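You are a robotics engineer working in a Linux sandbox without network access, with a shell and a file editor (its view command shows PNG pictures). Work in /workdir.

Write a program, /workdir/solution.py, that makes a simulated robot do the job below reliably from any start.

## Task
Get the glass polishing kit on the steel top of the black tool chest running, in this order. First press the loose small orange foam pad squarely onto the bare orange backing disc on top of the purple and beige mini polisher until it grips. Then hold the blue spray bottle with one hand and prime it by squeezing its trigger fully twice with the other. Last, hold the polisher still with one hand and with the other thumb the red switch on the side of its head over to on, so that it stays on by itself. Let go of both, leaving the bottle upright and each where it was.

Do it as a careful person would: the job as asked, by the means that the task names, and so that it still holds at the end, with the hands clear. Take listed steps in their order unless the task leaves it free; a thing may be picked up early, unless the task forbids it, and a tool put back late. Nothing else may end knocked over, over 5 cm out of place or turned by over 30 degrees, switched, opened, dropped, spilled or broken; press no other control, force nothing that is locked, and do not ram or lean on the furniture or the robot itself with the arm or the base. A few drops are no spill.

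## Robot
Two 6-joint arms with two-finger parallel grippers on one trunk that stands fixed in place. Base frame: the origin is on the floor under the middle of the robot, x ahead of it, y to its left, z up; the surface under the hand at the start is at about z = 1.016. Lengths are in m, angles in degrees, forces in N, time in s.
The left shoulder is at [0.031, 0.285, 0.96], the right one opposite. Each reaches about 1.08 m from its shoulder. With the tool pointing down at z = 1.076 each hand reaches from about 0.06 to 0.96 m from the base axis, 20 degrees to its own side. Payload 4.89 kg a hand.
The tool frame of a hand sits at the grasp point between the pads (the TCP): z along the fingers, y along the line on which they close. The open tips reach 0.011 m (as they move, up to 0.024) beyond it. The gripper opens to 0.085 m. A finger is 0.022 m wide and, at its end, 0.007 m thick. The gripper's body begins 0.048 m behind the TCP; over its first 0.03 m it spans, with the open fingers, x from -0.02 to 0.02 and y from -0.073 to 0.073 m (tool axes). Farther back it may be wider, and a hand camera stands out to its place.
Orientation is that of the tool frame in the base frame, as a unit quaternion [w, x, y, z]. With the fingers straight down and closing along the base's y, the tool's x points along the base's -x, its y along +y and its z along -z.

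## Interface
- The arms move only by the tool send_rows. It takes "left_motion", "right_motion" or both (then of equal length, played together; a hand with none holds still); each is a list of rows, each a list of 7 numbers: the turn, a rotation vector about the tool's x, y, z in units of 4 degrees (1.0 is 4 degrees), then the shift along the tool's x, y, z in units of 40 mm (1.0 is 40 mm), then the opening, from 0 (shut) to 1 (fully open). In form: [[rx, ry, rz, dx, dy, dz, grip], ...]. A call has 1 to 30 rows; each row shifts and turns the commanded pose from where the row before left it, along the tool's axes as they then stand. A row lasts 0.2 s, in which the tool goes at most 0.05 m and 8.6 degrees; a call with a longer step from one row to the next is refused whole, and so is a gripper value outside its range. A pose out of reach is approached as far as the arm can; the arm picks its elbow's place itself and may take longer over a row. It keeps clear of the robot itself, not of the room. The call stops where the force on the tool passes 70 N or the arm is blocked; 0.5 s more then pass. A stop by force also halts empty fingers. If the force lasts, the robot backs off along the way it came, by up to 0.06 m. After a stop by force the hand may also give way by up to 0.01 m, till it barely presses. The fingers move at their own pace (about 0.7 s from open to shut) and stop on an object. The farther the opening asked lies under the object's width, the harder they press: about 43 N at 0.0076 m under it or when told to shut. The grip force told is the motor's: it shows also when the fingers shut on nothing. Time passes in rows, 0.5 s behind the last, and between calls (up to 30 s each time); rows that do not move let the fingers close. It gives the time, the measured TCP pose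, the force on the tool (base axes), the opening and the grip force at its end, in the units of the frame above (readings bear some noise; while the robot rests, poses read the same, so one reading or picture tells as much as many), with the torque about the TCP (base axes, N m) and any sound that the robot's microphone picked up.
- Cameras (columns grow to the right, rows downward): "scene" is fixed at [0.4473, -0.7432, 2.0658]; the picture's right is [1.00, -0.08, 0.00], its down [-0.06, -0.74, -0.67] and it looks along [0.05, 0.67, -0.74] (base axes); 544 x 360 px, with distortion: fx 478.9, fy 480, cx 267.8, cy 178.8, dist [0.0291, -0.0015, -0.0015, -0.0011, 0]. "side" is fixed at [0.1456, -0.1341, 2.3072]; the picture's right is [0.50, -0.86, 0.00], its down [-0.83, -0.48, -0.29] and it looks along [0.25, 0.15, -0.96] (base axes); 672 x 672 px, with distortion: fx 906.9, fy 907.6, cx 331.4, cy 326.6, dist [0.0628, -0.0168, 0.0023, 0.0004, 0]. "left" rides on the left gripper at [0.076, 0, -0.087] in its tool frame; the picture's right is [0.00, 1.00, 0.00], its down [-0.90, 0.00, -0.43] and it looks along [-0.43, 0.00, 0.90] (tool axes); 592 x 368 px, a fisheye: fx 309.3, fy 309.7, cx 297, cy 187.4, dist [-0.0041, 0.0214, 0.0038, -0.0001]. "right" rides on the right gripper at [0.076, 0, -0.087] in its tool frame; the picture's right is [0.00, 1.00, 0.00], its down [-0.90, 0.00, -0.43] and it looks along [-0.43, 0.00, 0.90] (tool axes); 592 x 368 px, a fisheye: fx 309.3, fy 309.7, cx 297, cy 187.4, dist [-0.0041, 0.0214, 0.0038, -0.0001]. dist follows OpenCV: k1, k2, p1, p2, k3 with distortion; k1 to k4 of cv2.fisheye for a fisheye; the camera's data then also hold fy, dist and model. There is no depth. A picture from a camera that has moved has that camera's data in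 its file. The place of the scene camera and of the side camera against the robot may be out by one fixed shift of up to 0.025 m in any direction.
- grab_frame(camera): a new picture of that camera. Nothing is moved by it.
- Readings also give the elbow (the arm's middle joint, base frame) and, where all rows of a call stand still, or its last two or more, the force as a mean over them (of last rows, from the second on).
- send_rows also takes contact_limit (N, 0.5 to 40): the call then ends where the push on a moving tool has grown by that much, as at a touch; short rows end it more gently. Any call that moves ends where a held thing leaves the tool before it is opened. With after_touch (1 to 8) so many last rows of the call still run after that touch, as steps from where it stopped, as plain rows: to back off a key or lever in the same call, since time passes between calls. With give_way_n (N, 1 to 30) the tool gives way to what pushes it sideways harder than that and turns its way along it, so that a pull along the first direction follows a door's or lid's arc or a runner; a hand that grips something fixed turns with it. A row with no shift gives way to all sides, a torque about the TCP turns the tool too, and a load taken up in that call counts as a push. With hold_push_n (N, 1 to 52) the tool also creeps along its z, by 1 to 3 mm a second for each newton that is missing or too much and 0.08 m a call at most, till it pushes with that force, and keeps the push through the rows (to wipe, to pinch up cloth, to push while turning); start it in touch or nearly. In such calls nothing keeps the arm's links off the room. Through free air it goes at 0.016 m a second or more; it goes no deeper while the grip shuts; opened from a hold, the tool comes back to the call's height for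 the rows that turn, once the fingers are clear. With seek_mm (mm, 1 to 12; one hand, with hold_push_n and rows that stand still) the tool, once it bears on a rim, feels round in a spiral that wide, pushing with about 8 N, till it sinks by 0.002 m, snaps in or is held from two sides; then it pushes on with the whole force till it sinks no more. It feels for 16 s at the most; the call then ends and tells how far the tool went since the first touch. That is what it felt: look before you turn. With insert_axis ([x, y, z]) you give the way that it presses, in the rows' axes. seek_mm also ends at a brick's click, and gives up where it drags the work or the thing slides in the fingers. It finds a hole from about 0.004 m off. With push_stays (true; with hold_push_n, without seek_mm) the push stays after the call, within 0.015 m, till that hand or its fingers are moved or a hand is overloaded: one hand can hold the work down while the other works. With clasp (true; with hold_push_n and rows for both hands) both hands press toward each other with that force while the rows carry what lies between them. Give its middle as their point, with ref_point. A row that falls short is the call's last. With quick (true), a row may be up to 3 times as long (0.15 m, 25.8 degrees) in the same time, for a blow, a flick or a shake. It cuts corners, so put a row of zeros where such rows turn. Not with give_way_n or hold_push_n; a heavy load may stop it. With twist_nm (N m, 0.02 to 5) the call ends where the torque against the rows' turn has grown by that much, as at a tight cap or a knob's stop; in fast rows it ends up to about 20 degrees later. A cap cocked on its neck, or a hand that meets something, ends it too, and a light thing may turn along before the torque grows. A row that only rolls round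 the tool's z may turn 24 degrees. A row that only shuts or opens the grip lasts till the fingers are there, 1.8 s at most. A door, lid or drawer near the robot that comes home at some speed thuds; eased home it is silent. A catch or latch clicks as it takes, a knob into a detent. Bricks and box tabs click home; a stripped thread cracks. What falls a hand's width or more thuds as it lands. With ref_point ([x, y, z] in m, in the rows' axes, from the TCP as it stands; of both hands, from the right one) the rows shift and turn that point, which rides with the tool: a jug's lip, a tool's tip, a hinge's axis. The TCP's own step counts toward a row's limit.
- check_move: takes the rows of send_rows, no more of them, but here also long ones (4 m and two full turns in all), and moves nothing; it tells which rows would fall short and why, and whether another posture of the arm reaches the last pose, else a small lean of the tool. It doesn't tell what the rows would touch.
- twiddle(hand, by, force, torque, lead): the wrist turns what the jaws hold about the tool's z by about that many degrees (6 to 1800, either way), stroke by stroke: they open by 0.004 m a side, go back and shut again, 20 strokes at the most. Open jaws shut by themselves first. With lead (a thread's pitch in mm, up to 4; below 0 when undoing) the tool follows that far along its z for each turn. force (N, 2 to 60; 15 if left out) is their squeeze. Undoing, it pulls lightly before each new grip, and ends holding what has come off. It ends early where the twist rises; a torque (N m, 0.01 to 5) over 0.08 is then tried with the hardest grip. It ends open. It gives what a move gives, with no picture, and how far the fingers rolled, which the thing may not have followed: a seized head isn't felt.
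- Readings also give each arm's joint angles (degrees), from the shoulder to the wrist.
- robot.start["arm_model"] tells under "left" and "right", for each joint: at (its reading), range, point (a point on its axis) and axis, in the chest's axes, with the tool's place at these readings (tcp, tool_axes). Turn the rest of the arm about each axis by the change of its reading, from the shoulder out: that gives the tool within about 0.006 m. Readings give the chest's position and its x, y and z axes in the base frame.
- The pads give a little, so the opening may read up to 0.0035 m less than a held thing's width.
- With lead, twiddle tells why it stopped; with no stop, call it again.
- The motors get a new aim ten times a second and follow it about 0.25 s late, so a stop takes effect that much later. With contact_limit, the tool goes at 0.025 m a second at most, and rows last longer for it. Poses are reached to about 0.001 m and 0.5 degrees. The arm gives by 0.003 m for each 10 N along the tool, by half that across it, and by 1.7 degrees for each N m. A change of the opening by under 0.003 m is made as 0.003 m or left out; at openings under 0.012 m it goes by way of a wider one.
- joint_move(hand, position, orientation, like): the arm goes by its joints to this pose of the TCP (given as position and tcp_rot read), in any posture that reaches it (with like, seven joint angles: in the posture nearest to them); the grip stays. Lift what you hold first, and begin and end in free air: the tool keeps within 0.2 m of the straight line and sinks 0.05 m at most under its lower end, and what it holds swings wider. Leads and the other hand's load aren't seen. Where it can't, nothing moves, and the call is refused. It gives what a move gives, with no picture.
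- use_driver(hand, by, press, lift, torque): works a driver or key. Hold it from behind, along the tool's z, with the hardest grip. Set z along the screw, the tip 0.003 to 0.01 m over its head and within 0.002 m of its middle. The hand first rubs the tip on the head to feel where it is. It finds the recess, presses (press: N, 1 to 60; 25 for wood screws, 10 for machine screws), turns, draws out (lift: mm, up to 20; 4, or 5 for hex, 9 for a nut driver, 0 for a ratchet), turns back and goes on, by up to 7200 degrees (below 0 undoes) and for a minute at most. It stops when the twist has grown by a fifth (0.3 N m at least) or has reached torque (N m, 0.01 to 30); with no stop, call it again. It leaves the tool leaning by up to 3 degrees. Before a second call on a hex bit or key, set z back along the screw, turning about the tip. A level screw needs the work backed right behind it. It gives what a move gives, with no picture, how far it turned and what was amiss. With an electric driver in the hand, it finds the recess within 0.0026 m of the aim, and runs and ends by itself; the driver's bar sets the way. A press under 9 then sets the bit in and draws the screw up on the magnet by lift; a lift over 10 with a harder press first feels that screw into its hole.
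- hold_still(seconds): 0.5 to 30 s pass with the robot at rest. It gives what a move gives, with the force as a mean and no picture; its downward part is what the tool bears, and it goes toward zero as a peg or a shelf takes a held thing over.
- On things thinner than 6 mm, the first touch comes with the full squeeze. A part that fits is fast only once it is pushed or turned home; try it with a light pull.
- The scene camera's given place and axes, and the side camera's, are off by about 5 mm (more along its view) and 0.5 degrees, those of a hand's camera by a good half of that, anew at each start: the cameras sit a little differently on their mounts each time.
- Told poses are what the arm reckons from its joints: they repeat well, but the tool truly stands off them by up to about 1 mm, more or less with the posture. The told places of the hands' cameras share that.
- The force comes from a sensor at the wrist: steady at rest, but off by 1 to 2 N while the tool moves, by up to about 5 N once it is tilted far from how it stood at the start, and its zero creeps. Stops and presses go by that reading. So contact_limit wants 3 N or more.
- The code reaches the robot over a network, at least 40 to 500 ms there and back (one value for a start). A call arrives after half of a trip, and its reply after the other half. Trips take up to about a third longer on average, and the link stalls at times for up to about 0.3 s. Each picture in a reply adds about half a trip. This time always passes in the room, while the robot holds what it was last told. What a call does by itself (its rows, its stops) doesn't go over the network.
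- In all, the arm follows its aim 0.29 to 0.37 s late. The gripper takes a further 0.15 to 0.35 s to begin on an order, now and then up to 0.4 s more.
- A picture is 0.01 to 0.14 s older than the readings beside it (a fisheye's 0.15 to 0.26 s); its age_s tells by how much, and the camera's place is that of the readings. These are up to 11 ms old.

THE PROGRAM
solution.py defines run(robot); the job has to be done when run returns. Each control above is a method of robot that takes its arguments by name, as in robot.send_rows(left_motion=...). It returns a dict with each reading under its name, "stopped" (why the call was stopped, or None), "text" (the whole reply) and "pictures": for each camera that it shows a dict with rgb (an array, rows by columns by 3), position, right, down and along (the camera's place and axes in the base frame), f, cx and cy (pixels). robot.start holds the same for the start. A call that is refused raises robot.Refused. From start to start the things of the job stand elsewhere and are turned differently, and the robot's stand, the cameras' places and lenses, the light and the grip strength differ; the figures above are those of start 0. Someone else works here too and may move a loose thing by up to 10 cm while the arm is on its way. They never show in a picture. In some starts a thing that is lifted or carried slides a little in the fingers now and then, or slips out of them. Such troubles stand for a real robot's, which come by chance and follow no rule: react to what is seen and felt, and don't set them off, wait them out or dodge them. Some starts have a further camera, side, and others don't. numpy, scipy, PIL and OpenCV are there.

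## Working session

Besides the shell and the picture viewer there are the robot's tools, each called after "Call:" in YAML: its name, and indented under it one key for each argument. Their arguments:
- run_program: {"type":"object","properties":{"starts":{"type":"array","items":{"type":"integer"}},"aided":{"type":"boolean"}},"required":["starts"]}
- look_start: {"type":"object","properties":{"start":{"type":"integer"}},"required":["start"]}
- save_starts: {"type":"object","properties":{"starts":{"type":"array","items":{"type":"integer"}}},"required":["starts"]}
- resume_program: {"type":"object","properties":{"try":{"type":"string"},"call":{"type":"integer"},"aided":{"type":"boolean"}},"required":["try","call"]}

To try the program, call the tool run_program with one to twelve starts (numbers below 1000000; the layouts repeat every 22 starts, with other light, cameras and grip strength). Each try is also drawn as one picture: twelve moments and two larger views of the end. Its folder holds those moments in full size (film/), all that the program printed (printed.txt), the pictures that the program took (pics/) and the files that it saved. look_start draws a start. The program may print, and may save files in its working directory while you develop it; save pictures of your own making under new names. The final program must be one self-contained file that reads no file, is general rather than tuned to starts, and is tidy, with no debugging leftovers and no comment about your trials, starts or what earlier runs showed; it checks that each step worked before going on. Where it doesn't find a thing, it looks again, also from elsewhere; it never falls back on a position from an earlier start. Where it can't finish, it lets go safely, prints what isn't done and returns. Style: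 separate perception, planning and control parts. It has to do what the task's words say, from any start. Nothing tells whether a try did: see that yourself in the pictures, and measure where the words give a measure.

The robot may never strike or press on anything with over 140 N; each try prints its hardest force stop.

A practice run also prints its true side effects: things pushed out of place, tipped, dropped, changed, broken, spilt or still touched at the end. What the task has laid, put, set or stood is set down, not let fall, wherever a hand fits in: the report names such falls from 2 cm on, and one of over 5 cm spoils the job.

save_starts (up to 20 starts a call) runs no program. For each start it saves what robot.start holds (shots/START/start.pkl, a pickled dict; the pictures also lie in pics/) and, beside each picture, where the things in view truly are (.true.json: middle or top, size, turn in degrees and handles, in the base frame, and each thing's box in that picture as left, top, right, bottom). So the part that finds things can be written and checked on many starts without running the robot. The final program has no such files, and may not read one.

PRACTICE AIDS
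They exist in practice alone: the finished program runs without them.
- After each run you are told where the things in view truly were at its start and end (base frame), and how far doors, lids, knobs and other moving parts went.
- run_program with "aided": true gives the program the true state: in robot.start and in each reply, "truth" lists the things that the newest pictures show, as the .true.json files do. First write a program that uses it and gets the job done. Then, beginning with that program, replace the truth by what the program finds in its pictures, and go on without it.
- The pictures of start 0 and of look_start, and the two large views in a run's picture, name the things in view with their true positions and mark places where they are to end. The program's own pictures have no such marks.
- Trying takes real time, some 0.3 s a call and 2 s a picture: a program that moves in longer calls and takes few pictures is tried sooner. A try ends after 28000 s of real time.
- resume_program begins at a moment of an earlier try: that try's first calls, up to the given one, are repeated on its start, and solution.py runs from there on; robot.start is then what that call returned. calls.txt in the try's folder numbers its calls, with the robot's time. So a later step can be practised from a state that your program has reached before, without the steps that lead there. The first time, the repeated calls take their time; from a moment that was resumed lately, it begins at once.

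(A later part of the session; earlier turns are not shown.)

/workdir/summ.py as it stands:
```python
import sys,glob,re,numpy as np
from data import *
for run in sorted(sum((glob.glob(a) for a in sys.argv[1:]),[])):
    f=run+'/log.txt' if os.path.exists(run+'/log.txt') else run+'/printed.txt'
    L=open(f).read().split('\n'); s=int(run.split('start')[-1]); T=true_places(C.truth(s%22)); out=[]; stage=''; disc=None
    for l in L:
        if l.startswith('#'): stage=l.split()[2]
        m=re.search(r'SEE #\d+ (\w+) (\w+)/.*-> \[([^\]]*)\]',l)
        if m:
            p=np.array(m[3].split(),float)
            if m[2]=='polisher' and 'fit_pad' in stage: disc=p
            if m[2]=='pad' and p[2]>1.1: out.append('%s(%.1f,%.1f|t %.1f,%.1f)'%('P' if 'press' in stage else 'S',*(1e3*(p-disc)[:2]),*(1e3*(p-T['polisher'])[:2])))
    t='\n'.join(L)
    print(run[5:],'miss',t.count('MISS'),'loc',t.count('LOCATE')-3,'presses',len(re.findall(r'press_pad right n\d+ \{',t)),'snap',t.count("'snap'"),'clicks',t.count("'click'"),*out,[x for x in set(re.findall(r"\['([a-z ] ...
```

Call:
run_program:
  starts: [22016,22020,22008,22015,22006,22000,22002,22003,22005,22007,22010,22011]

```text
start 22016: the program ran to its end; ended at 173 s after 99 calls; force stops 0; side effects: none; picture: runs/013_start22016/film.png
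truly, at the start (base frame, m): mini polisher backing plate middle [0.6, -0.02, 1.108], turned to 0.0 degrees (shut 0.0, open 360.0); glass cleaner spray bottle middle [0.468, 0.28, 1.128], turned 55.0 degrees; spray trigger middle [0.448, 0.252, 1.192], turned to -0.0 degrees (shut 0.0, open 18.0); mini polisher middle [0.6, 0.08, 1.058], turned -90.0 degrees; mini polisher switch middle [0.559, -0.02, 1.046], turned to -7.0 degrees (shut -7.0, open 7.0); chest key middle [0.47, -0.209, 1.02], turned -90.0 degrees; pack charge button middle [0.588, 0.201, 1.12], slid to -0.0 (shut 0.0, open 0.003); chest lock knob middle [0.379, 0.015, 0.947], turned to 0.0 degrees (shut 0.0, open 90.0); battery pack two middle [0.6, 0.171, 1.088], turned -90.0 degrees; mini polisher speed dial middle [0.6, 0.241, 1.038], turned to 0.0 degrees (shut 0.0, open 135.0)
truly, at the end (base frame, m): mini polisher backing plate middle [0.6, -0.019, 1.108], turned to 9793.7 degrees (shut 0.0, open 360.0); glass cleaner spray bottle middle [0.466, 0.278, 1.128], turned 53.0 degrees; spray trigger middle [0.446, 0.25, 1.192], turned to -0.0 degrees (shut 0.0, open 18.0); mini polisher middle [0.602, 0.081, 1.058], turned -91.0 degrees; mini polisher switch middle [0.559, -0.019, 1.046], turned to 7.0 degrees (shut -7.0, open 7.0); chest key middle [0.47, -0.209, 1.02], turned -90.0 degrees; pack charge button middle [0.591, 0.202, 1.12], slid to -0.0 (shut 0.0, open 0.003); battery pack two middle [0.603, 0.172, 1.088], turned -91.0 degrees; mini polisher speed dial middle [0.604, 0.242, 1.038], turned to 0.0 degrees (shut 0.0, open 135.0); small cutting pad middle [0.6, -0.019, 1.125], turned -17.0 degrees
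truly, parts that move: mini polisher backing plate turns from 0 (shut) to 360 (open) degrees: 0 at the start, 0 to 9793.7 on the way, 9793.7 at the end; spray trigger turns from 0 (shut) to 18 (open) degrees: -0 at the start, -0 to 18 on the way, -0 at the end; mini polisher switch turns from -7 (shut) to 7 (open) degrees: -7 at the start, -7 to 7 on the way, 7 at the end; pack charge button slides from 0 (shut) to 3 (open) mm: -0 at the start, -0 to -0 on the way, -0 at the end; chest lock knob turns from 0 (shut) to 90 (open) degrees: 0 at the start, 0 to 0 on the way, 0 at the end; mini polisher speed dial turns from 0 (shut) to 135 (open) degrees: 0 at the start, 0 to 0 on the way, 0 at the end; tablet power key slides from 0 (shut) to 3 (open) mm: -0 at the start, -0 to -0 on the way, -0 at the end; wide top chest drawer slides from 0 (shut) to 464 (open) mm: 0 at the start, 0 to 0 on the way, 0 at the end
Done: finding the kit
Done: fitting the pad
Done: priming the bottle
Done: switching the polisher on

start 22020: the program ran to its end; ended at 172 s after 96 calls; force stops 0; side effects: none; picture: runs/013_start22020/film.png
truly, at the start (base frame, m): mini polisher backing plate middle [0.65, -0.07, 1.108], turned to 0.0 degrees (shut 0.0, open 360.0); glass cleaner spray bottle middle [0.514, 0.188, 1.128], turned 48.0 degrees; spray trigger middle [0.491, 0.163, 1.192], turned to -0.0 degrees (shut 0.0, open 18.0); mini polisher middle [0.65, 0.031, 1.058], turned -90.0 degrees; mini polisher switch middle [0.609, -0.07, 1.046], turned to -7.0 degrees (shut -7.0, open 7.0); pack charge button middle [0.638, 0.151, 1.12], slid to -0.0 (shut 0.0, open 0.003); battery pack two middle [0.65, 0.121, 1.088], turned -90.0 degrees; mini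 polisher speed dial middle [0.65, 0.191, 1.038], turned to 0.0 degrees (shut 0.0, open 135.0); chest key middle [0.52, -0.258, 1.02], turned -90.0 degrees; chest lock knob middle [0.429, -0.035, 0.947], turned to 0.0 degrees (shut 0.0, open 90.0)
truly, at the end (base frame, m): mini polisher backing plate middle [0.65, -0.07, 1.108], turned to 9511.7 degrees (shut 0.0, open 360.0); glass cleaner spray bottle middle [0.513, 0.187, 1.128], turned 48.0 degrees; spray trigger middle [0.49, 0.162, 1.192], turned to -0.0 degrees (shut 0.0, open 18.0); mini polisher middle [0.65, 0.031, 1.058], turned -90.0 degrees; mini polisher switch middle [0.609, -0.07, 1.046], turned to 7.0 degrees (shut -7.0, open 7.0); chest key middle [0.52, -0.258, 1.02], turned -90.0 degrees; pack charge button middle [0.639, 0.151, 1.12], slid to -0.0 (shut 0.0, open 0.003); small cutting pad middle [0.65, -0.07, 1.125], turned 61.0 degrees; battery pack two middle [0.651, 0.121, 1.088], turned -90.0 degrees; mini polisher speed dial middle [0.652, 0.191, 1.038], turned to 0.0 degrees (shut 0.0, open 135.0); chest lock knob middle [0.429, -0.035, 0.947], turned to 0.0 degrees (shut 0.0, open 90.0)
truly, parts that move: mini polisher backing plate turns from 0 (shut) to 360 (open) degrees: 0 at the start, 0 to 9511.7 on the way, 9511.7 at the end; spray trigger turns from 0 (shut) to 18 (open) degrees: -0 at the start, -0 to 18 on the way, -0 at the end; mini polisher switch turns from -7 (shut) to 7 (open) degrees: -7 at the start, -7 to 7 on the way, 7 at the end; pack charge button slides from 0 (shut) to 3 (open) mm: -0 at the start, -0 to -0 on the way, -0 at the end; mini polisher speed dial turns from 0 (shut) to 135 (open) degrees: 0 at the start, 0 to 0 on the way, 0 at the end; chest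 lock knob turns from 0 (shut) to 90 (open) degrees: 0 at the start, 0 to 0 on the way, 0 at the end; tablet power key slides from 0 (shut) to 3 (open) mm: -0 at the start, -0 to -0 on the way, -0 at the end; wide top chest drawer slides from 0 (shut) to 464 (open) mm: 0 at the start, 0 to 0 on the way, 0 at the end
Done: finding the kit
Done: fitting the pad
Done: priming the bottle
Done: switching the polisher on

start 22008: the program ran to its end; ended at 139 s after 79 calls; force stops 0; side effects: none; picture: runs/013_start22008/film.png
truly, at the start (base frame, m): mini polisher backing plate middle [0.65, -0.12, 1.108], turned to 0.0 degrees (shut 0.0, open 360.0); glass cleaner spray bottle middle [0.537, 0.179, 1.128], turned 80.0 degrees; spray trigger middle [0.531, 0.145, 1.192], turned to -0.0 degrees (shut 0.0, open 18.0); mini polisher middle [0.65, -0.019, 1.058], turned -90.0 degrees; mini polisher switch middle [0.609, -0.12, 1.046], turned to -7.0 degrees (shut -7.0, open 7.0); pack charge button middle [0.638, 0.101, 1.12], slid to -0.0 (shut 0.0, open 0.003); battery pack two middle [0.65, 0.071, 1.088], turned -90.0 degrees; mini polisher speed dial middle [0.65, 0.141, 1.038], turned to 0.0 degrees (shut 0.0, open 135.0); chest key middle [0.52, -0.308, 1.02], turned -90.0 degrees; chest lock knob middle [0.429, -0.085, 0.947], turned to 0.0 degrees (shut 0.0, open 90.0)
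truly, at the end (base frame, m): mini polisher backing plate middle [0.65, -0.12, 1.108], turned to 8692.9 degrees (shut 0.0, open 360.0); glass cleaner spray bottle middle [0.537, 0.177, 1.128], turned 79.0 degrees; spray trigger middle [0.53, 0.143, 1.192], turned to -0.0 degrees (shut 0.0, open 18.0); mini polisher middle [0.65, -0.02, 1.058], turned -90.0 degrees; mini polisher switch middle [0.609, -0.12, 1.046], turned to 7.0 degrees (shut -7.0, open 7.0); chest key middle [0.52, -0.308, 1.02], turned -90.0 degrees; small cutting pad middle [0.65, -0.12, 1.125], turned -37.0 degrees; chest lock knob middle [0.429, -0.085, 0.947], turned to 0.0 degrees (shut 0.0, open 90.0); pack charge button middle [0.638, 0.101, 1.12], slid to -0.0 (shut 0.0, open 0.003)
truly, parts that move: mini polisher backing plate turns from 0 (shut) to 360 (open) degrees: 0 at the start, 0 to 8692.9 on the way, 8692.9 at the end; spray trigger turns from 0 (shut) to 18 (open) degrees: -0 at the start, -0 to 18 on the way, -0 at the end; mini polisher switch turns from -7 (shut) to 7 (open) degrees: -7 at the start, -7 to 7 on the way, 7 at the end; pack charge button slides from 0 (shut) to 3 (open) mm: -0 at the start, -0 to -0 on the way, -0 at the end; mini polisher speed dial turns from 0 (shut) to 135 (open) degrees: 0 at the start, 0 to 0 on the way, 0 at the end; chest lock knob turns from 0 (shut) to 90 (open) degrees: 0 at the start, 0 to 0 on the way, 0 at the end; tablet power key slides from 0 (shut) to 3 (open) mm: -0 at the start, -0 to -0 on the way, -0 at the end; wide top chest drawer slides from 0 (shut) to 464 (open) mm: 0 at the start, 0 to 0 on the way, 0 at the end
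Done: finding the kit
Done: fitting the pad
Done: priming the bottle
Done: switching the polisher on

start 22015: the program ran to its end; ended at 146 s after 82 calls; force stops 0; side effects: none; picture: runs/013_start22015/film.png
truly, at the start (base frame, m): mini polisher backing plate middle [0.7, -0.12, 1.108], turned to 0.0 degrees (shut 0.0, open 360.0); glass cleaner spray bottle middle [0.584, 0.221, 1.128], turned 72.0 degrees; spray trigger middle [0.573, 0.188, 1.192], turned to -0.0 degrees (shut 0.0, open 18.0); mini polisher middle [0.7, -0.019, 1.058], turned -90.0 degrees; mini polisher switch middle [0.659, -0.12, 1.046], turned to -7.0 degrees (shut -7.0, open 7.0); pack charge button middle [0.688, 0.101, 1.12], slid to -0.0 (shut 0.0, open 0.003); battery pack two middle [0.7, 0.071, 1.088], turned -90.0 degrees; mini polisher speed dial middle [0.7, 0.141, 1.038], turned to 0.0 degrees (shut 0.0, open 135.0); chest lock knob middle [0.479, -0.085, 0.947], turned to 0.0 degrees (shut 0.0, open 90.0); chest key middle [0.57, -0.308, 1.02], turned -90.0 degrees
truly, at the end (base frame, m): mini polisher backing plate middle [0.701, -0.119, 1.108], turned to 9015.1 degrees (shut 0.0, open 360.0); glass cleaner spray bottle middle [0.583, 0.22, 1.128], turned 71.0 degrees; spray trigger middle [0.572, 0.187, 1.192], turned to -0.0 degrees (shut 0.0, open 18.0); mini polisher middle [0.701, -0.018, 1.058], turned -90.0 degrees; mini polisher switch middle [0.66, -0.119, 1.046], turned to 7.0 degrees (shut -7.0, open 7.0); chest key middle [0.57, -0.308, 1.02], turned -90.0 degrees; small cutting pad middle [0.701, -0.119, 1.125], turned -75.0 degrees; chest lock knob middle [0.479, -0.085, 0.947], turned to 0.0 degrees (shut 0.0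, open 90.0)
truly, parts that move: mini polisher backing plate turns from 0 (shut) to 360 (open) degrees: 0 at the start, 0 to 9015.1 on the way, 9015.1 at the end; spray trigger turns from 0 (shut) to 18 (open) degrees: -0 at the start, -0 to 18 on the way, -0 at the end; mini polisher switch turns from -7 (shut) to 7 (open) degrees: -7 at the start, -7 to 7 on the way, 7 at the end; pack charge button slides from 0 (shut) to 3 (open) mm: -0 at the start, -0 to -0 on the way, -0 at the end; mini polisher speed dial turns from 0 (shut) to 135 (open) degrees: 0 at the start, 0 to 0 on the way, 0 at the end; chest lock knob turns from 0 (shut) to 90 (open) degrees: 0 at the start, 0 to 0 on the way, 0 at the end; tablet power key slides from 0 (shut) to 3 (open) mm: -0 at the start, -0 to -0 on the way, -0 at the end; wide top chest drawer slides from 0 (shut) to 464 (open) mm: 0 at the start, 0 to 0 on the way, 0 at the end
Done: finding the kit
Done: fitting the pad
Done: priming the bottle
Done: switching the polisher on

start 22006: the program ran to its end; ended at 195 s after 116 calls; force stops 0; side effects: none; picture: runs/013_start22006/film.png
truly, at the start (base frame, m): mini polisher backing plate middle [0.7, -0.02, 1.108], turned to 0.0 degrees (shut 0.0, open 360.0); glass cleaner spray bottle middle [0.593, 0.212, 1.128], turned 65.0 degrees; spray trigger middle [0.578, 0.181, 1.192], turned to -0.0 degrees (shut 0.0, open 18.0); mini polisher middle [0.7, 0.08, 1.058], turned -90.0 degrees; mini polisher switch middle [0.659, -0.02, 1.046], turned to -7.0 degrees (shut -7.0, open 7.0); chest key middle [0.57, -0.209, 1.02], turned -90.0 degrees; chest lock knob middle [0.479, 0.015, 0.947], turned to 0.0 degrees (shut 0.0, open 90.0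); pack charge button middle [0.688, 0.201, 1.12], slid to -0.0 (shut 0.0, open 0.003); battery pack two middle [0.7, 0.171, 1.088], turned -90.0 degrees; mini polisher speed dial middle [0.7, 0.241, 1.038], turned to 0.0 degrees (shut 0.0, open 135.0)
truly, at the end (base frame, m): mini polisher backing plate middle [0.703, -0.02, 1.108], turned to 9480.0 degrees (shut 0.0, open 360.0); glass cleaner spray bottle middle [0.593, 0.211, 1.128], turned 65.0 degrees; spray trigger middle [0.578, 0.18, 1.192], turned to -0.0 degrees (shut 0.0, open 18.0); mini polisher middle [0.701, 0.08, 1.058], turned -89.0 degrees; mini polisher switch middle [0.662, -0.021, 1.046], turned to 7.0 degrees (shut -7.0, open 7.0); chest key middle [0.57, -0.209, 1.02], turned -90.0 degrees; pack charge button middle [0.688, 0.201, 1.12], slid to -0.0 (shut 0.0, open 0.003); battery pack two middle [0.7, 0.171, 1.088], turned -89.0 degrees
truly, parts that move: mini polisher backing plate turns from 0 (shut) to 360 (open) degrees: 0 at the start, 0 to 9480 on the way, 9480 at the end; spray trigger turns from 0 (shut) to 18 (open) degrees: -0 at the start, -0 to 18 on the way, -0 at the end; mini polisher switch turns from -7 (shut) to 7 (open) degrees: -7 at the start, -7 to 7 on the way, 7 at the end; chest lock knob turns from 0 (shut) to 90 (open) degrees: 0 at the start, 0 to 0 on the way, 0 at the end; pack charge button slides from 0 (shut) to 3 (open) mm: -0 at the start, -0 to -0 on the way, -0 at the end; mini polisher speed dial turns from 0 (shut) to 135 (open) degrees: 0 at the start, 0 to 0 on the way, 0 at the end; tablet power key slides from 0 (shut) to 3 (open) mm: -0 at the start, -0 to -0 on the way, -0 at the end; wide top chest drawer slides from 0 (shut) to 464 (open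) mm: 0 at the start, 0 to 0 on the way, 0 at the end
Done: finding the kit
Done: fitting the pad
Done: priming the bottle
Done: switching the polisher on

start 22000: the program ran to its end; ended at 180 s after 105 calls; force stops 0; side effects: none; picture: runs/013_start22000/film.png
truly, at the start (base frame, m): mini polisher backing plate middle [0.6, -0.07, 1.108], turned to 0.0 degrees (shut 0.0, open 360.0); glass cleaner spray bottle middle [0.468, 0.251, 1.128], turned 35.0 degrees; spray trigger middle [0.44, 0.231, 1.192], turned to -0.0 degrees (shut 0.0, open 18.0); mini polisher middle [0.6, 0.03, 1.058], turned -90.0 degrees; mini polisher switch middle [0.559, -0.07, 1.046], turned to -7.0 degrees (shut -7.0, open 7.0); chest key middle [0.47, -0.259, 1.02], turned -90.0 degrees; pack charge button middle [0.588, 0.151, 1.12], slid to -0.0 (shut 0.0, open 0.003); battery pack two middle [0.6, 0.121, 1.088], turned -90.0 degrees; chest lock knob middle [0.379, -0.035, 0.947], turned to 0.0 degrees (shut 0.0, open 90.0); mini polisher speed dial middle [0.6, 0.191, 1.038], turned to 0.0 degrees (shut 0.0, open 135.0); small cutting pad middle [0.76, -0.2, 1.027], turned -90.0 degrees
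truly, at the end (base frame, m): mini polisher backing plate middle [0.601, -0.07, 1.108], turned to 9701.8 degrees (shut 0.0, open 360.0); glass cleaner spray bottle middle [0.467, 0.251, 1.128], turned 35.0 degrees; spray trigger middle [0.439, 0.231, 1.192], turned to -0.0 degrees (shut 0.0, open 18.0); mini polisher middle [0.601, 0.03, 1.058], turned -90.0 degrees; mini polisher switch middle [0.56, -0.07, 1.046], turned to 7.0 degrees (shut -7.0, open 7.0); chest key middle [0.47, -0.259, 1.02], turned -90.0 degrees; pack charge button middle [0.59, 0.151, 1.12], slid to -0.0 (shut 0.0, open 0.003); small cutting pad middle [0.601, -0.07, 1.125], turned -121.0 degrees; battery pack two middle [0.601, 0.121, 1.088], turned -90.0 degrees; mini polisher speed dial middle [0.602, 0.191, 1.038], turned to 0.0 degrees (shut 0.0, open 135.0); chest lock knob middle [0.379, -0.035, 0.947], turned to 0.0 degrees (shut 0.0, open 90.0)
truly, parts that move: mini polisher backing plate turns from 0 (shut) to 360 (open) degrees: 0 at the start, 0 to 9701.8 on the way, 9701.8 at the end; spray trigger turns from 0 (shut) to 18 (open) degrees: -0 at the start, -0 to 18 on the way, -0 at the end; mini polisher switch turns from -7 (shut) to 7 (open) degrees: -7 at the start, -7 to 7 on the way, 7 at the end; pack charge button slides from 0 (shut) to 3 (open) mm: -0 at the start, -0 to -0 on the way, -0 at the end; chest lock knob turns from 0 (shut) to 90 (open) degrees: 0 at the start, 0 to 0 on the way, 0 at the end; mini polisher speed dial turns from 0 (shut) to 135 (open) degrees: 0 at the start, 0 to 0 on the way, 0 at the end; tablet power key slides from 0 (shut) to 3 (open) mm: -0 at the start, -0 to -0 on the way, -0 at the end; wide top chest drawer slides from 0 (shut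) to 464 (open) mm: 0 at the start, 0 to 0 on the way, 0 at the end
Done: finding the kit
Done: fitting the pad
Done: priming the bottle
Done: switching the polisher on

start 22002: the program ran to its end; ended at 271 s after 152 calls; force stops 0; side effects: none; picture: runs/013_start22002/film.png
truly, at the start (base frame, m): mini polisher backing plate middle [0.65, -0.02, 1.108], turned to 0.0 degrees (shut 0.0, open 360.0); glass cleaner spray bottle middle [0.552, 0.28, 1.128], turned 105.0 degrees; spray trigger middle [0.561, 0.246, 1.192], turned to -0.0 degrees (shut 0.0, open 18.0); mini polisher middle [0.65, 0.08, 1.058], turned -90.0 degrees; mini polisher switch middle [0.609, -0.02, 1.046], turned to -7.0 degrees (shut -7.0, open 7.0); chest key middle [0.52, -0.209, 1.02], turned -90.0 degrees; pack charge button middle [0.638, 0.201, 1.12], slid to -0.0 (shut 0.0, open 0.003); battery pack two middle [0.65, 0.171, 1.088], turned -90.0 degrees; chest lock knob middle [0.429, 0.015, 0.947], turned to 0.0 degrees (shut 0.0, open 90.0); mini polisher speed dial middle [0.65, 0.241, 1.038], turned to 0.0 degrees (shut 0.0, open 135.0); small cutting pad middle [0.81, -0.15, 1.027], turned -90.0 degrees
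truly, at the end (base frame, m): mini polisher backing plate middle [0.652, -0.02, 1.108], turned to 10895.7 degrees (shut 0.0, open 360.0); glass cleaner spray bottle middle [0.553, 0.278, 1.128], turned 105.0 degrees; spray trigger middle [0.561, 0.245, 1.192], turned to -0.0 degrees (shut 0.0, open 18.0); mini polisher middle [0.652, 0.081, 1.058], turned -90.0 degrees; mini polisher switch middle [0.611, -0.02, 1.046], turned to 7.0 degrees (shut -7.0, open 7.0); chest key middle [0.52, -0.209, 1.02], turned -90.0 degrees; pack charge button middle [0.639, 0.201, 1.12], slid to -0.0 (shut 0.0, open 0.003); battery pack two middle [0.651, 0.171, 1.088], turned -90.0 degrees; small cutting pad middle [0.652, -0.02, 1.125], turned 1.0 degrees
truly, parts that move: mini polisher backing plate turns from 0 (shut) to 360 (open) degrees: 0 at the start, 0 to 10895.7 on the way, 10895.7 at the end; spray trigger turns from 0 (shut) to 18 (open) degrees: -0 at the start, -0 to 18 on the way, -0 at the end; mini polisher switch turns from -7 (shut) to 7 (open) degrees: -7 at the start, -7 to 7 on the way, 7 at the end; pack charge button slides from 0 (shut) to 3 (open) mm: -0 at the start, -0 to -0 on the way, -0 at the end; chest lock knob turns from 0 (shut) to 90 (open) degrees: 0 at the start, 0 to 0 on the way, 0 at the end; mini polisher speed dial turns from 0 (shut) to 135 (open) degrees: 0 at the start, 0 to 0 on the way, 0 at the end; tablet power key slides from 0 (shut) to 3 (open) mm: -0 at the start, -0 to -0 on the way, -0 at the end; wide top chest drawer slides from 0 (shut) to 464 (open) mm: 0 at the start, 0 to 0 on the way, 0 at the end
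Done: finding the kit
Done: fitting the pad
Done: priming the bottle
Done: switching the polisher on

start 22003: the program ran to its end; ended at 178 s after 103 calls; force stops 0; side effects: none; picture: runs/013_start22003/film.png
truly, at the start (base frame, m): mini polisher backing plate middle [0.65, -0.12, 1.108], turned to 0.0 degrees (shut 0.0, open 360.0); glass cleaner spray bottle middle [0.505, 0.156, 1.128], turned 50.0 degrees; spray trigger middle [0.483, 0.13, 1.192], turned to -0.0 degrees (shut 0.0, open 18.0); mini polisher middle [0.65, -0.019, 1.058], turned -90.0 degrees; mini polisher switch middle [0.609, -0.12, 1.046], turned to -7.0 degrees (shut -7.0, open 7.0); pack charge button middle [0.638, 0.101, 1.12], slid to -0.0 (shut 0.0, open 0.003); chest key middle [0.52, -0.308, 1.02], turned -90.0 degrees; battery pack two middle [0.65, 0.071, 1.088], turned -90.0 degrees; chest lock knob middle [0.429, -0.085, 0.947], turned to 0.0 degrees (shut 0.0, open 90.0); mini polisher speed dial middle [0.65, 0.141, 1.038], turned to 0.0 degrees (shut 0.0, open 135.0)
truly, at the end (base frame, m): mini polisher backing plate middle [0.648, -0.12, 1.108], turned to 10089.5 degrees (shut 0.0, open 360.0); glass cleaner spray bottle middle [0.503, 0.153, 1.128], turned 48.0 degrees; spray trigger middle [0.48, 0.127, 1.192], turned to -0.0 degrees (shut 0.0, open 18.0); mini polisher middle [0.648, -0.019, 1.058], turned -90.0 degrees; mini polisher switch middle [0.607, -0.12, 1.046], turned to 7.0 degrees (shut -7.0, open 7.0); chest key middle [0.52, -0.308, 1.02], turned -90.0 degrees; small cutting pad middle [0.648, -0.12, 1.125], turned -80.0 degrees; pack charge button middle [0.636, 0.101, 1.12], slid to -0.0 (shut 0.0, open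 0.003); chest lock knob middle [0.429, -0.085, 0.947], turned to 0.0 degrees (shut 0.0, open 90.0); mini polisher speed dial middle [0.648, 0.141, 1.038], turned to 0.0 degrees (shut 0.0, open 135.0)
truly, parts that move: mini polisher backing plate turns from 0 (shut) to 360 (open) degrees: 0 at the start, 0 to 10089.5 on the way, 10089.5 at the end; spray trigger turns from 0 (shut) to 18 (open) degrees: -0 at the start, -0 to 18 on the way, -0 at the end; mini polisher switch turns from -7 (shut) to 7 (open) degrees: -7 at the start, -7 to 7 on the way, 7 at the end; pack charge button slides from 0 (shut) to 3 (open) mm: -0 at the start, -0 to -0 on the way, -0 at the end; chest lock knob turns from 0 (shut) to 90 (open) degrees: 0 at the start, 0 to 0 on the way, 0 at the end; mini polisher speed dial turns from 0 (shut) to 135 (open) degrees: 0 at the start, 0 to 0 on the way, 0 at the end; tablet power key slides from 0 (shut) to 3 (open) mm: -0 at the start, -0 to -0 on the way, -0 at the end; wide top chest drawer slides from 0 (shut) to 464 (open) mm: 0 at the start, 0 to 0 on the way, 0 at the end
Done: finding the kit
Done: fitting the pad
Done: priming the bottle
Done: switching the polisher on

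start 22005: the program ran to its end; ended at 163 s after 96 calls; force stops 0; side effects: none; picture: runs/013_start22005/film.png
truly, at the start (base frame, m): mini polisher backing plate middle [0.6, -0.07, 1.108], turned to 0.0 degrees (shut 0.0, open 360.0); glass cleaner spray bottle middle [0.469, 0.202, 1.128], turned 47.0 degrees; spray trigger middle [0.446, 0.177, 1.192], turned to -0.0 degrees (shut 0.0, open 18.0); mini polisher middle [0.6, 0.03, 1.058], turned -90.0 degrees; mini polisher switch middle [0.559, -0.07, 1.046], turned to -7.0 degrees (shut -7.0, open 7.0); pack charge button middle [0.588, 0.151, 1.12], slid to -0.0 (shut 0.0, open 0.003); battery pack two middle [0.6, 0.121, 1.088], turned -90.0 degrees; chest key middle [0.47, -0.259, 1.02], turned -90.0 degrees; mini polisher speed dial middle [0.6, 0.191, 1.038], turned to 0.0 degrees (shut 0.0, open 135.0); chest lock knob middle [0.379, -0.035, 0.947], turned to 0.0 degrees (shut 0.0, open 90.0); small cutting pad middle [0.76, -0.2, 1.027], turned -90.0 degrees
truly, at the end (base frame, m): mini polisher backing plate middle [0.598, -0.07, 1.108], turned to 9925.7 degrees (shut 0.0, open 360.0); glass cleaner spray bottle middle [0.468, 0.202, 1.128], turned 47.0 degrees; spray trigger middle [0.445, 0.176, 1.192], turned to -0.0 degrees (shut 0.0, open 18.0); mini polisher middle [0.599, 0.031, 1.058], turned -90.0 degrees; mini polisher switch middle [0.557, -0.07, 1.046], turned to 7.0 degrees (shut -7.0, open 7.0); chest key middle [0.47, -0.259, 1.02], turned -90.0 degrees; pack charge button middle [0.587, 0.151, 1.12], slid to -0.0 (shut 0.0, open 0.003); small cutting pad middle [0.598, -0.07, 1.125], turned 115.0 degrees; battery pack two middle [0.599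, 0.121, 1.088], turned -90.0 degrees; mini polisher speed dial middle [0.599, 0.191, 1.038], turned to 0.0 degrees (shut 0.0, open 135.0); chest lock knob middle [0.379, -0.035, 0.947], turned to 0.0 degrees (shut 0.0, open 90.0)
truly, parts that move: mini polisher backing plate turns from 0 (shut) to 360 (open) degrees: 0 at the start, 0 to 9925.7 on the way, 9925.7 at the end; spray trigger turns from 0 (shut) to 18 (open) degrees: -0 at the start, -0 to 18 on the way, -0 at the end; mini polisher switch turns from -7 (shut) to 7 (open) degrees: -7 at the start, -7 to 7 on the way, 7 at the end; pack charge button slides from 0 (shut) to 3 (open) mm: -0 at the start, -0 to -0 on the way, -0 at the end; mini polisher speed dial turns from 0 (shut) to 135 (open) degrees: 0 at the start, 0 to 0 on the way, 0 at the end; chest lock knob turns from 0 (shut) to 90 (open) degrees: 0 at the start, 0 to 0 on the way, 0 at the end; tablet power key slides from 0 (shut) to 3 (open) mm: -0 at the start, -0 to -0 on the way, -0 at the end; wide top chest drawer slides from 0 (shut) to 464 (open) mm: 0 at the start, 0 to 0 on the way, 0 at the end
Done: finding the kit
Done: fitting the pad
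Done: priming the bottle
Done: switching the polisher on

start 22007: the program ran to its end; ended at 159 s after 79 calls; force stops 0; side effects: none; picture: runs/013_start22007/film.png
truly, at the start (base frame, m): mini polisher backing plate middle [0.65, -0.12, 1.108], turned to 0.0 degrees (shut 0.0, open 360.0); glass cleaner spray bottle middle [0.589, 0.263, 1.128], turned 89.0 degrees; spray trigger middle [0.589, 0.229, 1.192], turned to -0.0 degrees (shut 0.0, open 18.0); mini polisher middle [0.65, -0.02, 1.058], turned -90.0 degrees; mini polisher switch middle [0.609, -0.12, 1.046], turned to -7.0 degrees (shut -7.0, open 7.0); pack charge button middle [0.638, 0.101, 1.12], slid to -0.0 (shut 0.0, open 0.003); battery pack two middle [0.65, 0.071, 1.088], turned -90.0 degrees; mini polisher speed dial middle [0.65, 0.141, 1.038], turned to 0.0 degrees (shut 0.0, open 135.0); chest lock knob middle [0.429, -0.085, 0.947], turned to 0.0 degrees (shut 0.0, open 90.0); chest key middle [0.52, -0.309, 1.02], turned -90.0 degrees
truly, at the end (base frame, m): mini polisher backing plate middle [0.65, -0.12, 1.108], turned to 9865.6 degrees (shut 0.0, open 360.0); glass cleaner spray bottle middle [0.589, 0.262, 1.128], turned 88.0 degrees; spray trigger middle [0.588, 0.227, 1.192], turned to -0.0 degrees (shut 0.0, open 18.0); mini polisher middle [0.651, -0.02, 1.058], turned -90.0 degrees; mini polisher switch middle [0.609, -0.12, 1.046], turned to 7.0 degrees (shut -7.0, open 7.0); chest key middle [0.52, -0.309, 1.02], turned -90.0 degrees; small cutting pad middle [0.65, -0.12, 1.125], turned 55.0 degrees; chest lock knob middle [0.429, -0.085, 0.947], turned to 0.0 degrees (shut 0.0, open 90.0); pack charge button middle [0.639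, 0.101, 1.12], slid to -0.0 (shut 0.0, open 0.003)
truly, parts that move: mini polisher backing plate turns from 0 (shut) to 360 (open) degrees: 0 at the start, 0 to 9865.6 on the way, 9865.6 at the end; spray trigger turns from 0 (shut) to 18 (open) degrees: -0 at the start, -0 to 18 on the way, -0 at the end; mini polisher switch turns from -7 (shut) to 7 (open) degrees: -7 at the start, -7 to 7 on the way, 7 at the end; pack charge button slides from 0 (shut) to 3 (open) mm: -0 at the start, -0 to -0 on the way, -0 at the end; mini polisher speed dial turns from 0 (shut) to 135 (open) degrees: 0 at the start, 0 to 0 on the way, 0 at the end; chest lock knob turns from 0 (shut) to 90 (open) degrees: 0 at the start, 0 to 0 on the way, 0 at the end; tablet power key slides from 0 (shut) to 3 (open) mm: -0 at the start, -0 to -0 on the way, -0 at the end; wide top chest drawer slides from 0 (shut) to 464 (open) mm: 0 at the start, 0 to 0 on the way, 0 at the end
Done: finding the kit
Done: fitting the pad
Done: priming the bottle
Done: switching the polisher on

start 22010: the program ran to its end; ended at 155 s after 80 calls; force stops 0; side effects: none; picture: runs/013_start22010/film.png
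truly, at the start (base frame, m): mini polisher backing plate middle [0.65, -0.12, 1.108], turned to 0.0 degrees (shut 0.0, open 360.0); glass cleaner spray bottle middle [0.513, 0.216, 1.128], turned 57.0 degrees; spray trigger middle [0.494, 0.187, 1.192], turned to -0.0 degrees (shut 0.0, open 18.0); mini polisher middle [0.65, -0.02, 1.058], turned -90.0 degrees; mini polisher switch middle [0.609, -0.12, 1.046], turned to -7.0 degrees (shut -7.0, open 7.0); pack charge button middle [0.638, 0.101, 1.12], slid to -0.0 (shut 0.0, open 0.003); battery pack two middle [0.65, 0.071, 1.088], turned -90.0 degrees; chest key middle [0.52, -0.309, 1.02], turned -90.0 degrees; mini polisher speed dial middle [0.65, 0.141, 1.038], turned to 0.0 degrees (shut 0.0, open 135.0); chest lock knob middle [0.429, -0.085, 0.947], turned to 0.0 degrees (shut 0.0, open 90.0)
truly, at the end (base frame, m): mini polisher backing plate middle [0.649, -0.12, 1.108], turned to 9839.2 degrees (shut 0.0, open 360.0); glass cleaner spray bottle middle [0.515, 0.217, 1.128], turned 58.0 degrees; spray trigger middle [0.497, 0.188, 1.192], turned to -0.0 degrees (shut 0.0, open 18.0); mini polisher middle [0.649, -0.019, 1.058], turned -90.0 degrees; mini polisher switch middle [0.609, -0.12, 1.046], turned to 7.0 degrees (shut -7.0, open 7.0); chest key middle [0.52, -0.309, 1.02], turned -90.0 degrees; small cutting pad middle [0.649, -0.12, 1.125], turned 29.0 degrees; pack charge button middle [0.637, 0.101, 1.12], slid to -0.0 (shut 0.0, open 0.003); chest lock knob middle [0.429, -0.085, 0.947], turned to 0.0 degrees (shut 0.0, open 90.0); mini polisher speed dial middle [0.648, 0.141, 1.038], turned to 0.0 degrees (shut 0.0, open 135.0)
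truly, parts that move: mini polisher backing plate turns from 0 (shut) to 360 (open) degrees: 0 at the start, 0 to 9839.2 on the way, 9839.2 at the end; spray trigger turns from 0 (shut) to 18 (open) degrees: -0 at the start, -0 to 18 on the way, -0 at the end; mini polisher switch turns from -7 (shut) to 7 (open) degrees: -7 at the start, -7 to 7 on the way, 7 at the end; pack charge button slides from 0 (shut) to 3 (open) mm: -0 at the start, -0 to -0 on the way, -0 at the end; mini polisher speed dial turns from 0 (shut) to 135 (open) degrees: 0 at the start, 0 to 0 on the way, 0 at the end; chest lock knob turns from 0 (shut) to 90 (open) degrees: 0 at the start, 0 to 0 on the way, 0 at the end; tablet power key slides from 0 (shut) to 3 (open) mm: -0 at the start, -0 to -0 on the way, -0 at the end; wide top chest drawer slides from 0 (shut) to 464 (open) mm: 0 at the start, 0 to 0 on the way, 0 at the end
Done: finding the kit
Done: fitting the pad
Done: priming the bottle
Done: switching the polisher on

start 22011: the program ran to its end; ended at 160 s after 89 calls; force stops 0; side effects: none; picture: runs/013_start22011/film.png
truly, at the start (base frame, m): mini polisher backing plate middle [0.6, -0.07, 1.108], turned to 0.0 degrees (shut 0.0, open 360.0); glass cleaner spray bottle middle [0.429, 0.227, 1.128], turned 93.0 degrees; spray trigger middle [0.431, 0.193, 1.192], turned to -0.0 degrees (shut 0.0, open 18.0); mini polisher middle [0.6, 0.03, 1.058], turned -90.0 degrees; mini polisher switch middle [0.559, -0.07, 1.046], turned to -7.0 degrees (shut -7.0, open 7.0); chest key middle [0.47, -0.259, 1.02], turned -90.0 degrees; pack charge button middle [0.588, 0.151, 1.12], slid to -0.0 (shut 0.0, open 0.003); battery pack two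 middle [0.6, 0.121, 1.088], turned -90.0 degrees; chest lock knob middle [0.379, -0.035, 0.947], turned to 0.0 degrees (shut 0.0, open 90.0); mini polisher speed dial middle [0.6, 0.191, 1.038], turned to 0.0 degrees (shut 0.0, open 135.0); small cutting pad middle [0.76, -0.2, 1.027], turned -90.0 degrees
truly, at the end (base frame, m): mini polisher backing plate middle [0.598, -0.07, 1.108], turned to 9627.9 degrees (shut 0.0, open 360.0); glass cleaner spray bottle middle [0.43, 0.229, 1.128], turned 94.0 degrees; spray trigger middle [0.432, 0.195, 1.192], turned to -0.0 degrees (shut 0.0, open 18.0); mini polisher middle [0.599, 0.03, 1.058], turned -90.0 degrees; mini polisher switch middle [0.557, -0.07, 1.046], turned to 7.0 degrees (shut -7.0, open 7.0); chest key middle [0.47, -0.259, 1.02], turned -90.0 degrees; pack charge button middle [0.587, 0.151, 1.12], slid to -0.0 (shut 0.0, open 0.003); small cutting pad middle [0.598, -0.07, 1.125], turned 178.0 degrees; battery pack two middle [0.599, 0.121, 1.088], turned -90.0 degrees; mini polisher speed dial middle [0.599, 0.191, 1.038], turned to 0.0 degrees (shut 0.0, open 135.0); chest lock knob middle [0.379, -0.035, 0.947], turned to 0.0 degrees (shut 0.0, open 90.0)
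truly, parts that move: mini polisher backing plate turns from 0 (shut) to 360 (open) degrees: 0 at the start, 0 to 9627.9 on the way, 9627.9 at the end; spray trigger turns from 0 (shut) to 18 (open) degrees: -0 at the start, -0 to 18 on the way, -0 at the end; mini polisher switch turns from -7 (shut) to 7 (open) degrees: -7 at the start, -7 to 7 on the way, 7 at the end; pack charge button slides from 0 (shut) to 3 (open) mm: -0 at the start, -0 to -0 on the way, -0 at the end; chest lock knob turns from 0 (shut) to 90 (open) degrees: 0 at the start, 0 to 0 on the way, 0 at the end; mini polisher speed dial turns from 0 (shut) to 135 (open) degrees: 0 at the start, 0 to 0 on the way, 0 at the end; tablet power key slides from 0 (shut) to 3 (open) mm: -0 at the start, -0 to -0 on the way, -0 at the end; wide top chest drawer slides from 0 (shut) to 464 (open) mm: 0 at the start, 0 to 0 on the way, 0 at the end
Done: finding the kit
Done: fitting the pad
Done: priming the bottle
Done: switching the polisher on
```

```bash
cd /workdir && python3 summ.py 'runs/013_*'; for r in runs/013_*; do echo "== $r"; grep -E "blocked|short|LAMP|MISS|refus" $r/log.txt | cut -c1-220; done
```

```text
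013_start22000 miss 1 loc 2 presses 1 snap 1 clicks 3 S(-0.1,-0.3|t 1.6,-0.3) P(-0.4,-0.4|t 1.3,-0.4) ['thud']
013_start22002 miss 3 loc 6 presses 1 snap 1 clicks 3 S(-0.5,0.2|t 1.1,-0.4) P(-0.8,0.0|t 0.8,-0.6) ['thud']
013_start22003 miss 0 loc 0 presses 1 snap 1 clicks 4 S(0.3,-0.4|t -1.3,-1.2) P(-0.1,-0.1|t -1.7,-0.9) 
013_start22005 miss 0 loc 0 presses 1 snap 1 clicks 5 S(-0.4,0.3|t -0.1,1.2) P(-0.6,0.1|t -0.3,1.0) 
013_start22006 miss 0 loc 0 presses 1 snap 1 clicks 3 S(-0.1,0.4|t 0.7,1.2) P(-0.4,0.2|t 0.4,1.0) 
013_start22007 miss 0 loc 0 presses 1 snap 1 clicks 3 S(-0.1,0.5|t 1.1,0.7) P(-0.5,0.5|t 0.7,0.7) 
013_start22008 miss 0 loc 0 presses 1 snap 1 clicks 3 S(-0.4,-0.7|t 1.0,-0.1) P(-0.7,-0.6|t 0.7,0.0) 
013_start22010 miss 0 loc 0 presses 1 snap 1 clicks 3 S(-0.2,-0.5|t -0.4,-2.5) P(-0.6,-0.2|t -0.8,-2.2) 
013_start22011 miss 0 loc 0 presses 1 snap 1 clicks 3 S(0.2,0.0|t -1.2,0.8) P(-0.2,-0.1|t -1.6,0.7) 
013_start22015 miss 0 loc 0 presses 1 snap 1 clicks 3 S(0.5,0.2|t 1.8,-0.4) P(0.1,0.3|t 1.4,-0.3) 
013_start22016 miss 0 loc 0 presses 1 snap 1 clicks 5 S(-0.1,-0.4|t 0.7,-2.3) P(-0.6,-0.3|t 0.2,-2.2) 
013_start22020 miss 0 loc 0 presses 1 snap 1 clicks 4 S(-0.7,-0.5|t -0.7,-1.6) P(-1.0,-0.5|t -1.0,-1.6) 
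== runs/013_start22000
   MISS #21 right pad expected [ 0.6038 -0.0705  1.1105 89.6809]
   LAMP True [ 0.6024 -0.0708  1.014  89.1921]
   LAMP True [ 0.6024 -0.0708  1.014  89.1921]
== runs/013_start22002
   MISS #21 right pad expected [ 0.6486 -0.0207  1.1206 89.9493]
   MISS #43 right pad expected [ 0.6484 -0.0206  1.1209 90.0453]
   MISS #66 right pad expected [ 0.6483 -0.0206  1.1209 90.0852]
   LAMP True [ 0.6504 -0.0222  1.015  89.4582]
   LAMP True [ 0.6504 -0.0222  1.015  89.4582]
== runs/013_start22003
   LAMP False [ 0.6466 -0.1229  1.0149 89.7892]
   LAMP True [ 0.6463 -0.1229  1.0148 89.4796]
   LAMP True [ 0.6463 -0.1229  1.0148 89.4796]
== runs/013_start22005
   LAMP False [ 0.5961 -0.0691  1.0152 90.2708]
   LAMP True [ 0.5959 -0.0693  1.0152 90.0536]
   LAMP True [ 0.5959 -0.0693  1.0152 90.0536]
== runs/013_start22006
   LAMP True [ 0.7014 -0.0214  1.0171 88.8478]
   LAMP True [ 0.7014 -0.0214  1.0171 88.8478]
== runs/013_start22007
   LAMP True [ 0.6446 -0.1198  1.0178 89.6099]
   LAMP True [ 0.6446 -0.1198  1.0178 89.6099]
== runs/013_start22008
   LAMP True [ 0.6485 -0.1209  1.0147 89.8421]
   LAMP True [ 0.6485 -0.1209  1.0147 89.8421]
== runs/013_start22010
   LAMP True [ 0.6506 -0.1175  1.0138 89.1296]
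   LAMP True [ 0.6506 -0.1175  1.0138 89.1296]
== runs/013_start22011
   LAMP True [ 0.6063 -0.0675  1.0147 89.6965]
   LAMP True [ 0.6063 -0.0675  1.0147 89.6965]
== runs/013_start22015
   LAMP True [ 0.6937 -0.1172  1.0189 88.8055]
   LAMP True [ 0.6937 -0.1172  1.0189 88.8055]
== runs/013_start22016
   LAMP False [ 0.5969 -0.021   1.0175 88.0983]
   LAMP True [ 0.5968 -0.021   1.0175 87.6444]
   LAMP True [ 0.5968 -0.021   1.0175 87.6444]
== runs/013_start22020
   LAMP False [ 0.6445 -0.0707  1.0164 88.9045]
   LAMP True [ 0.6444 -0.0706  1.0163 88.6113]
   LAMP True [ 0.6444 -0.0706  1.0163 88.6113]
```

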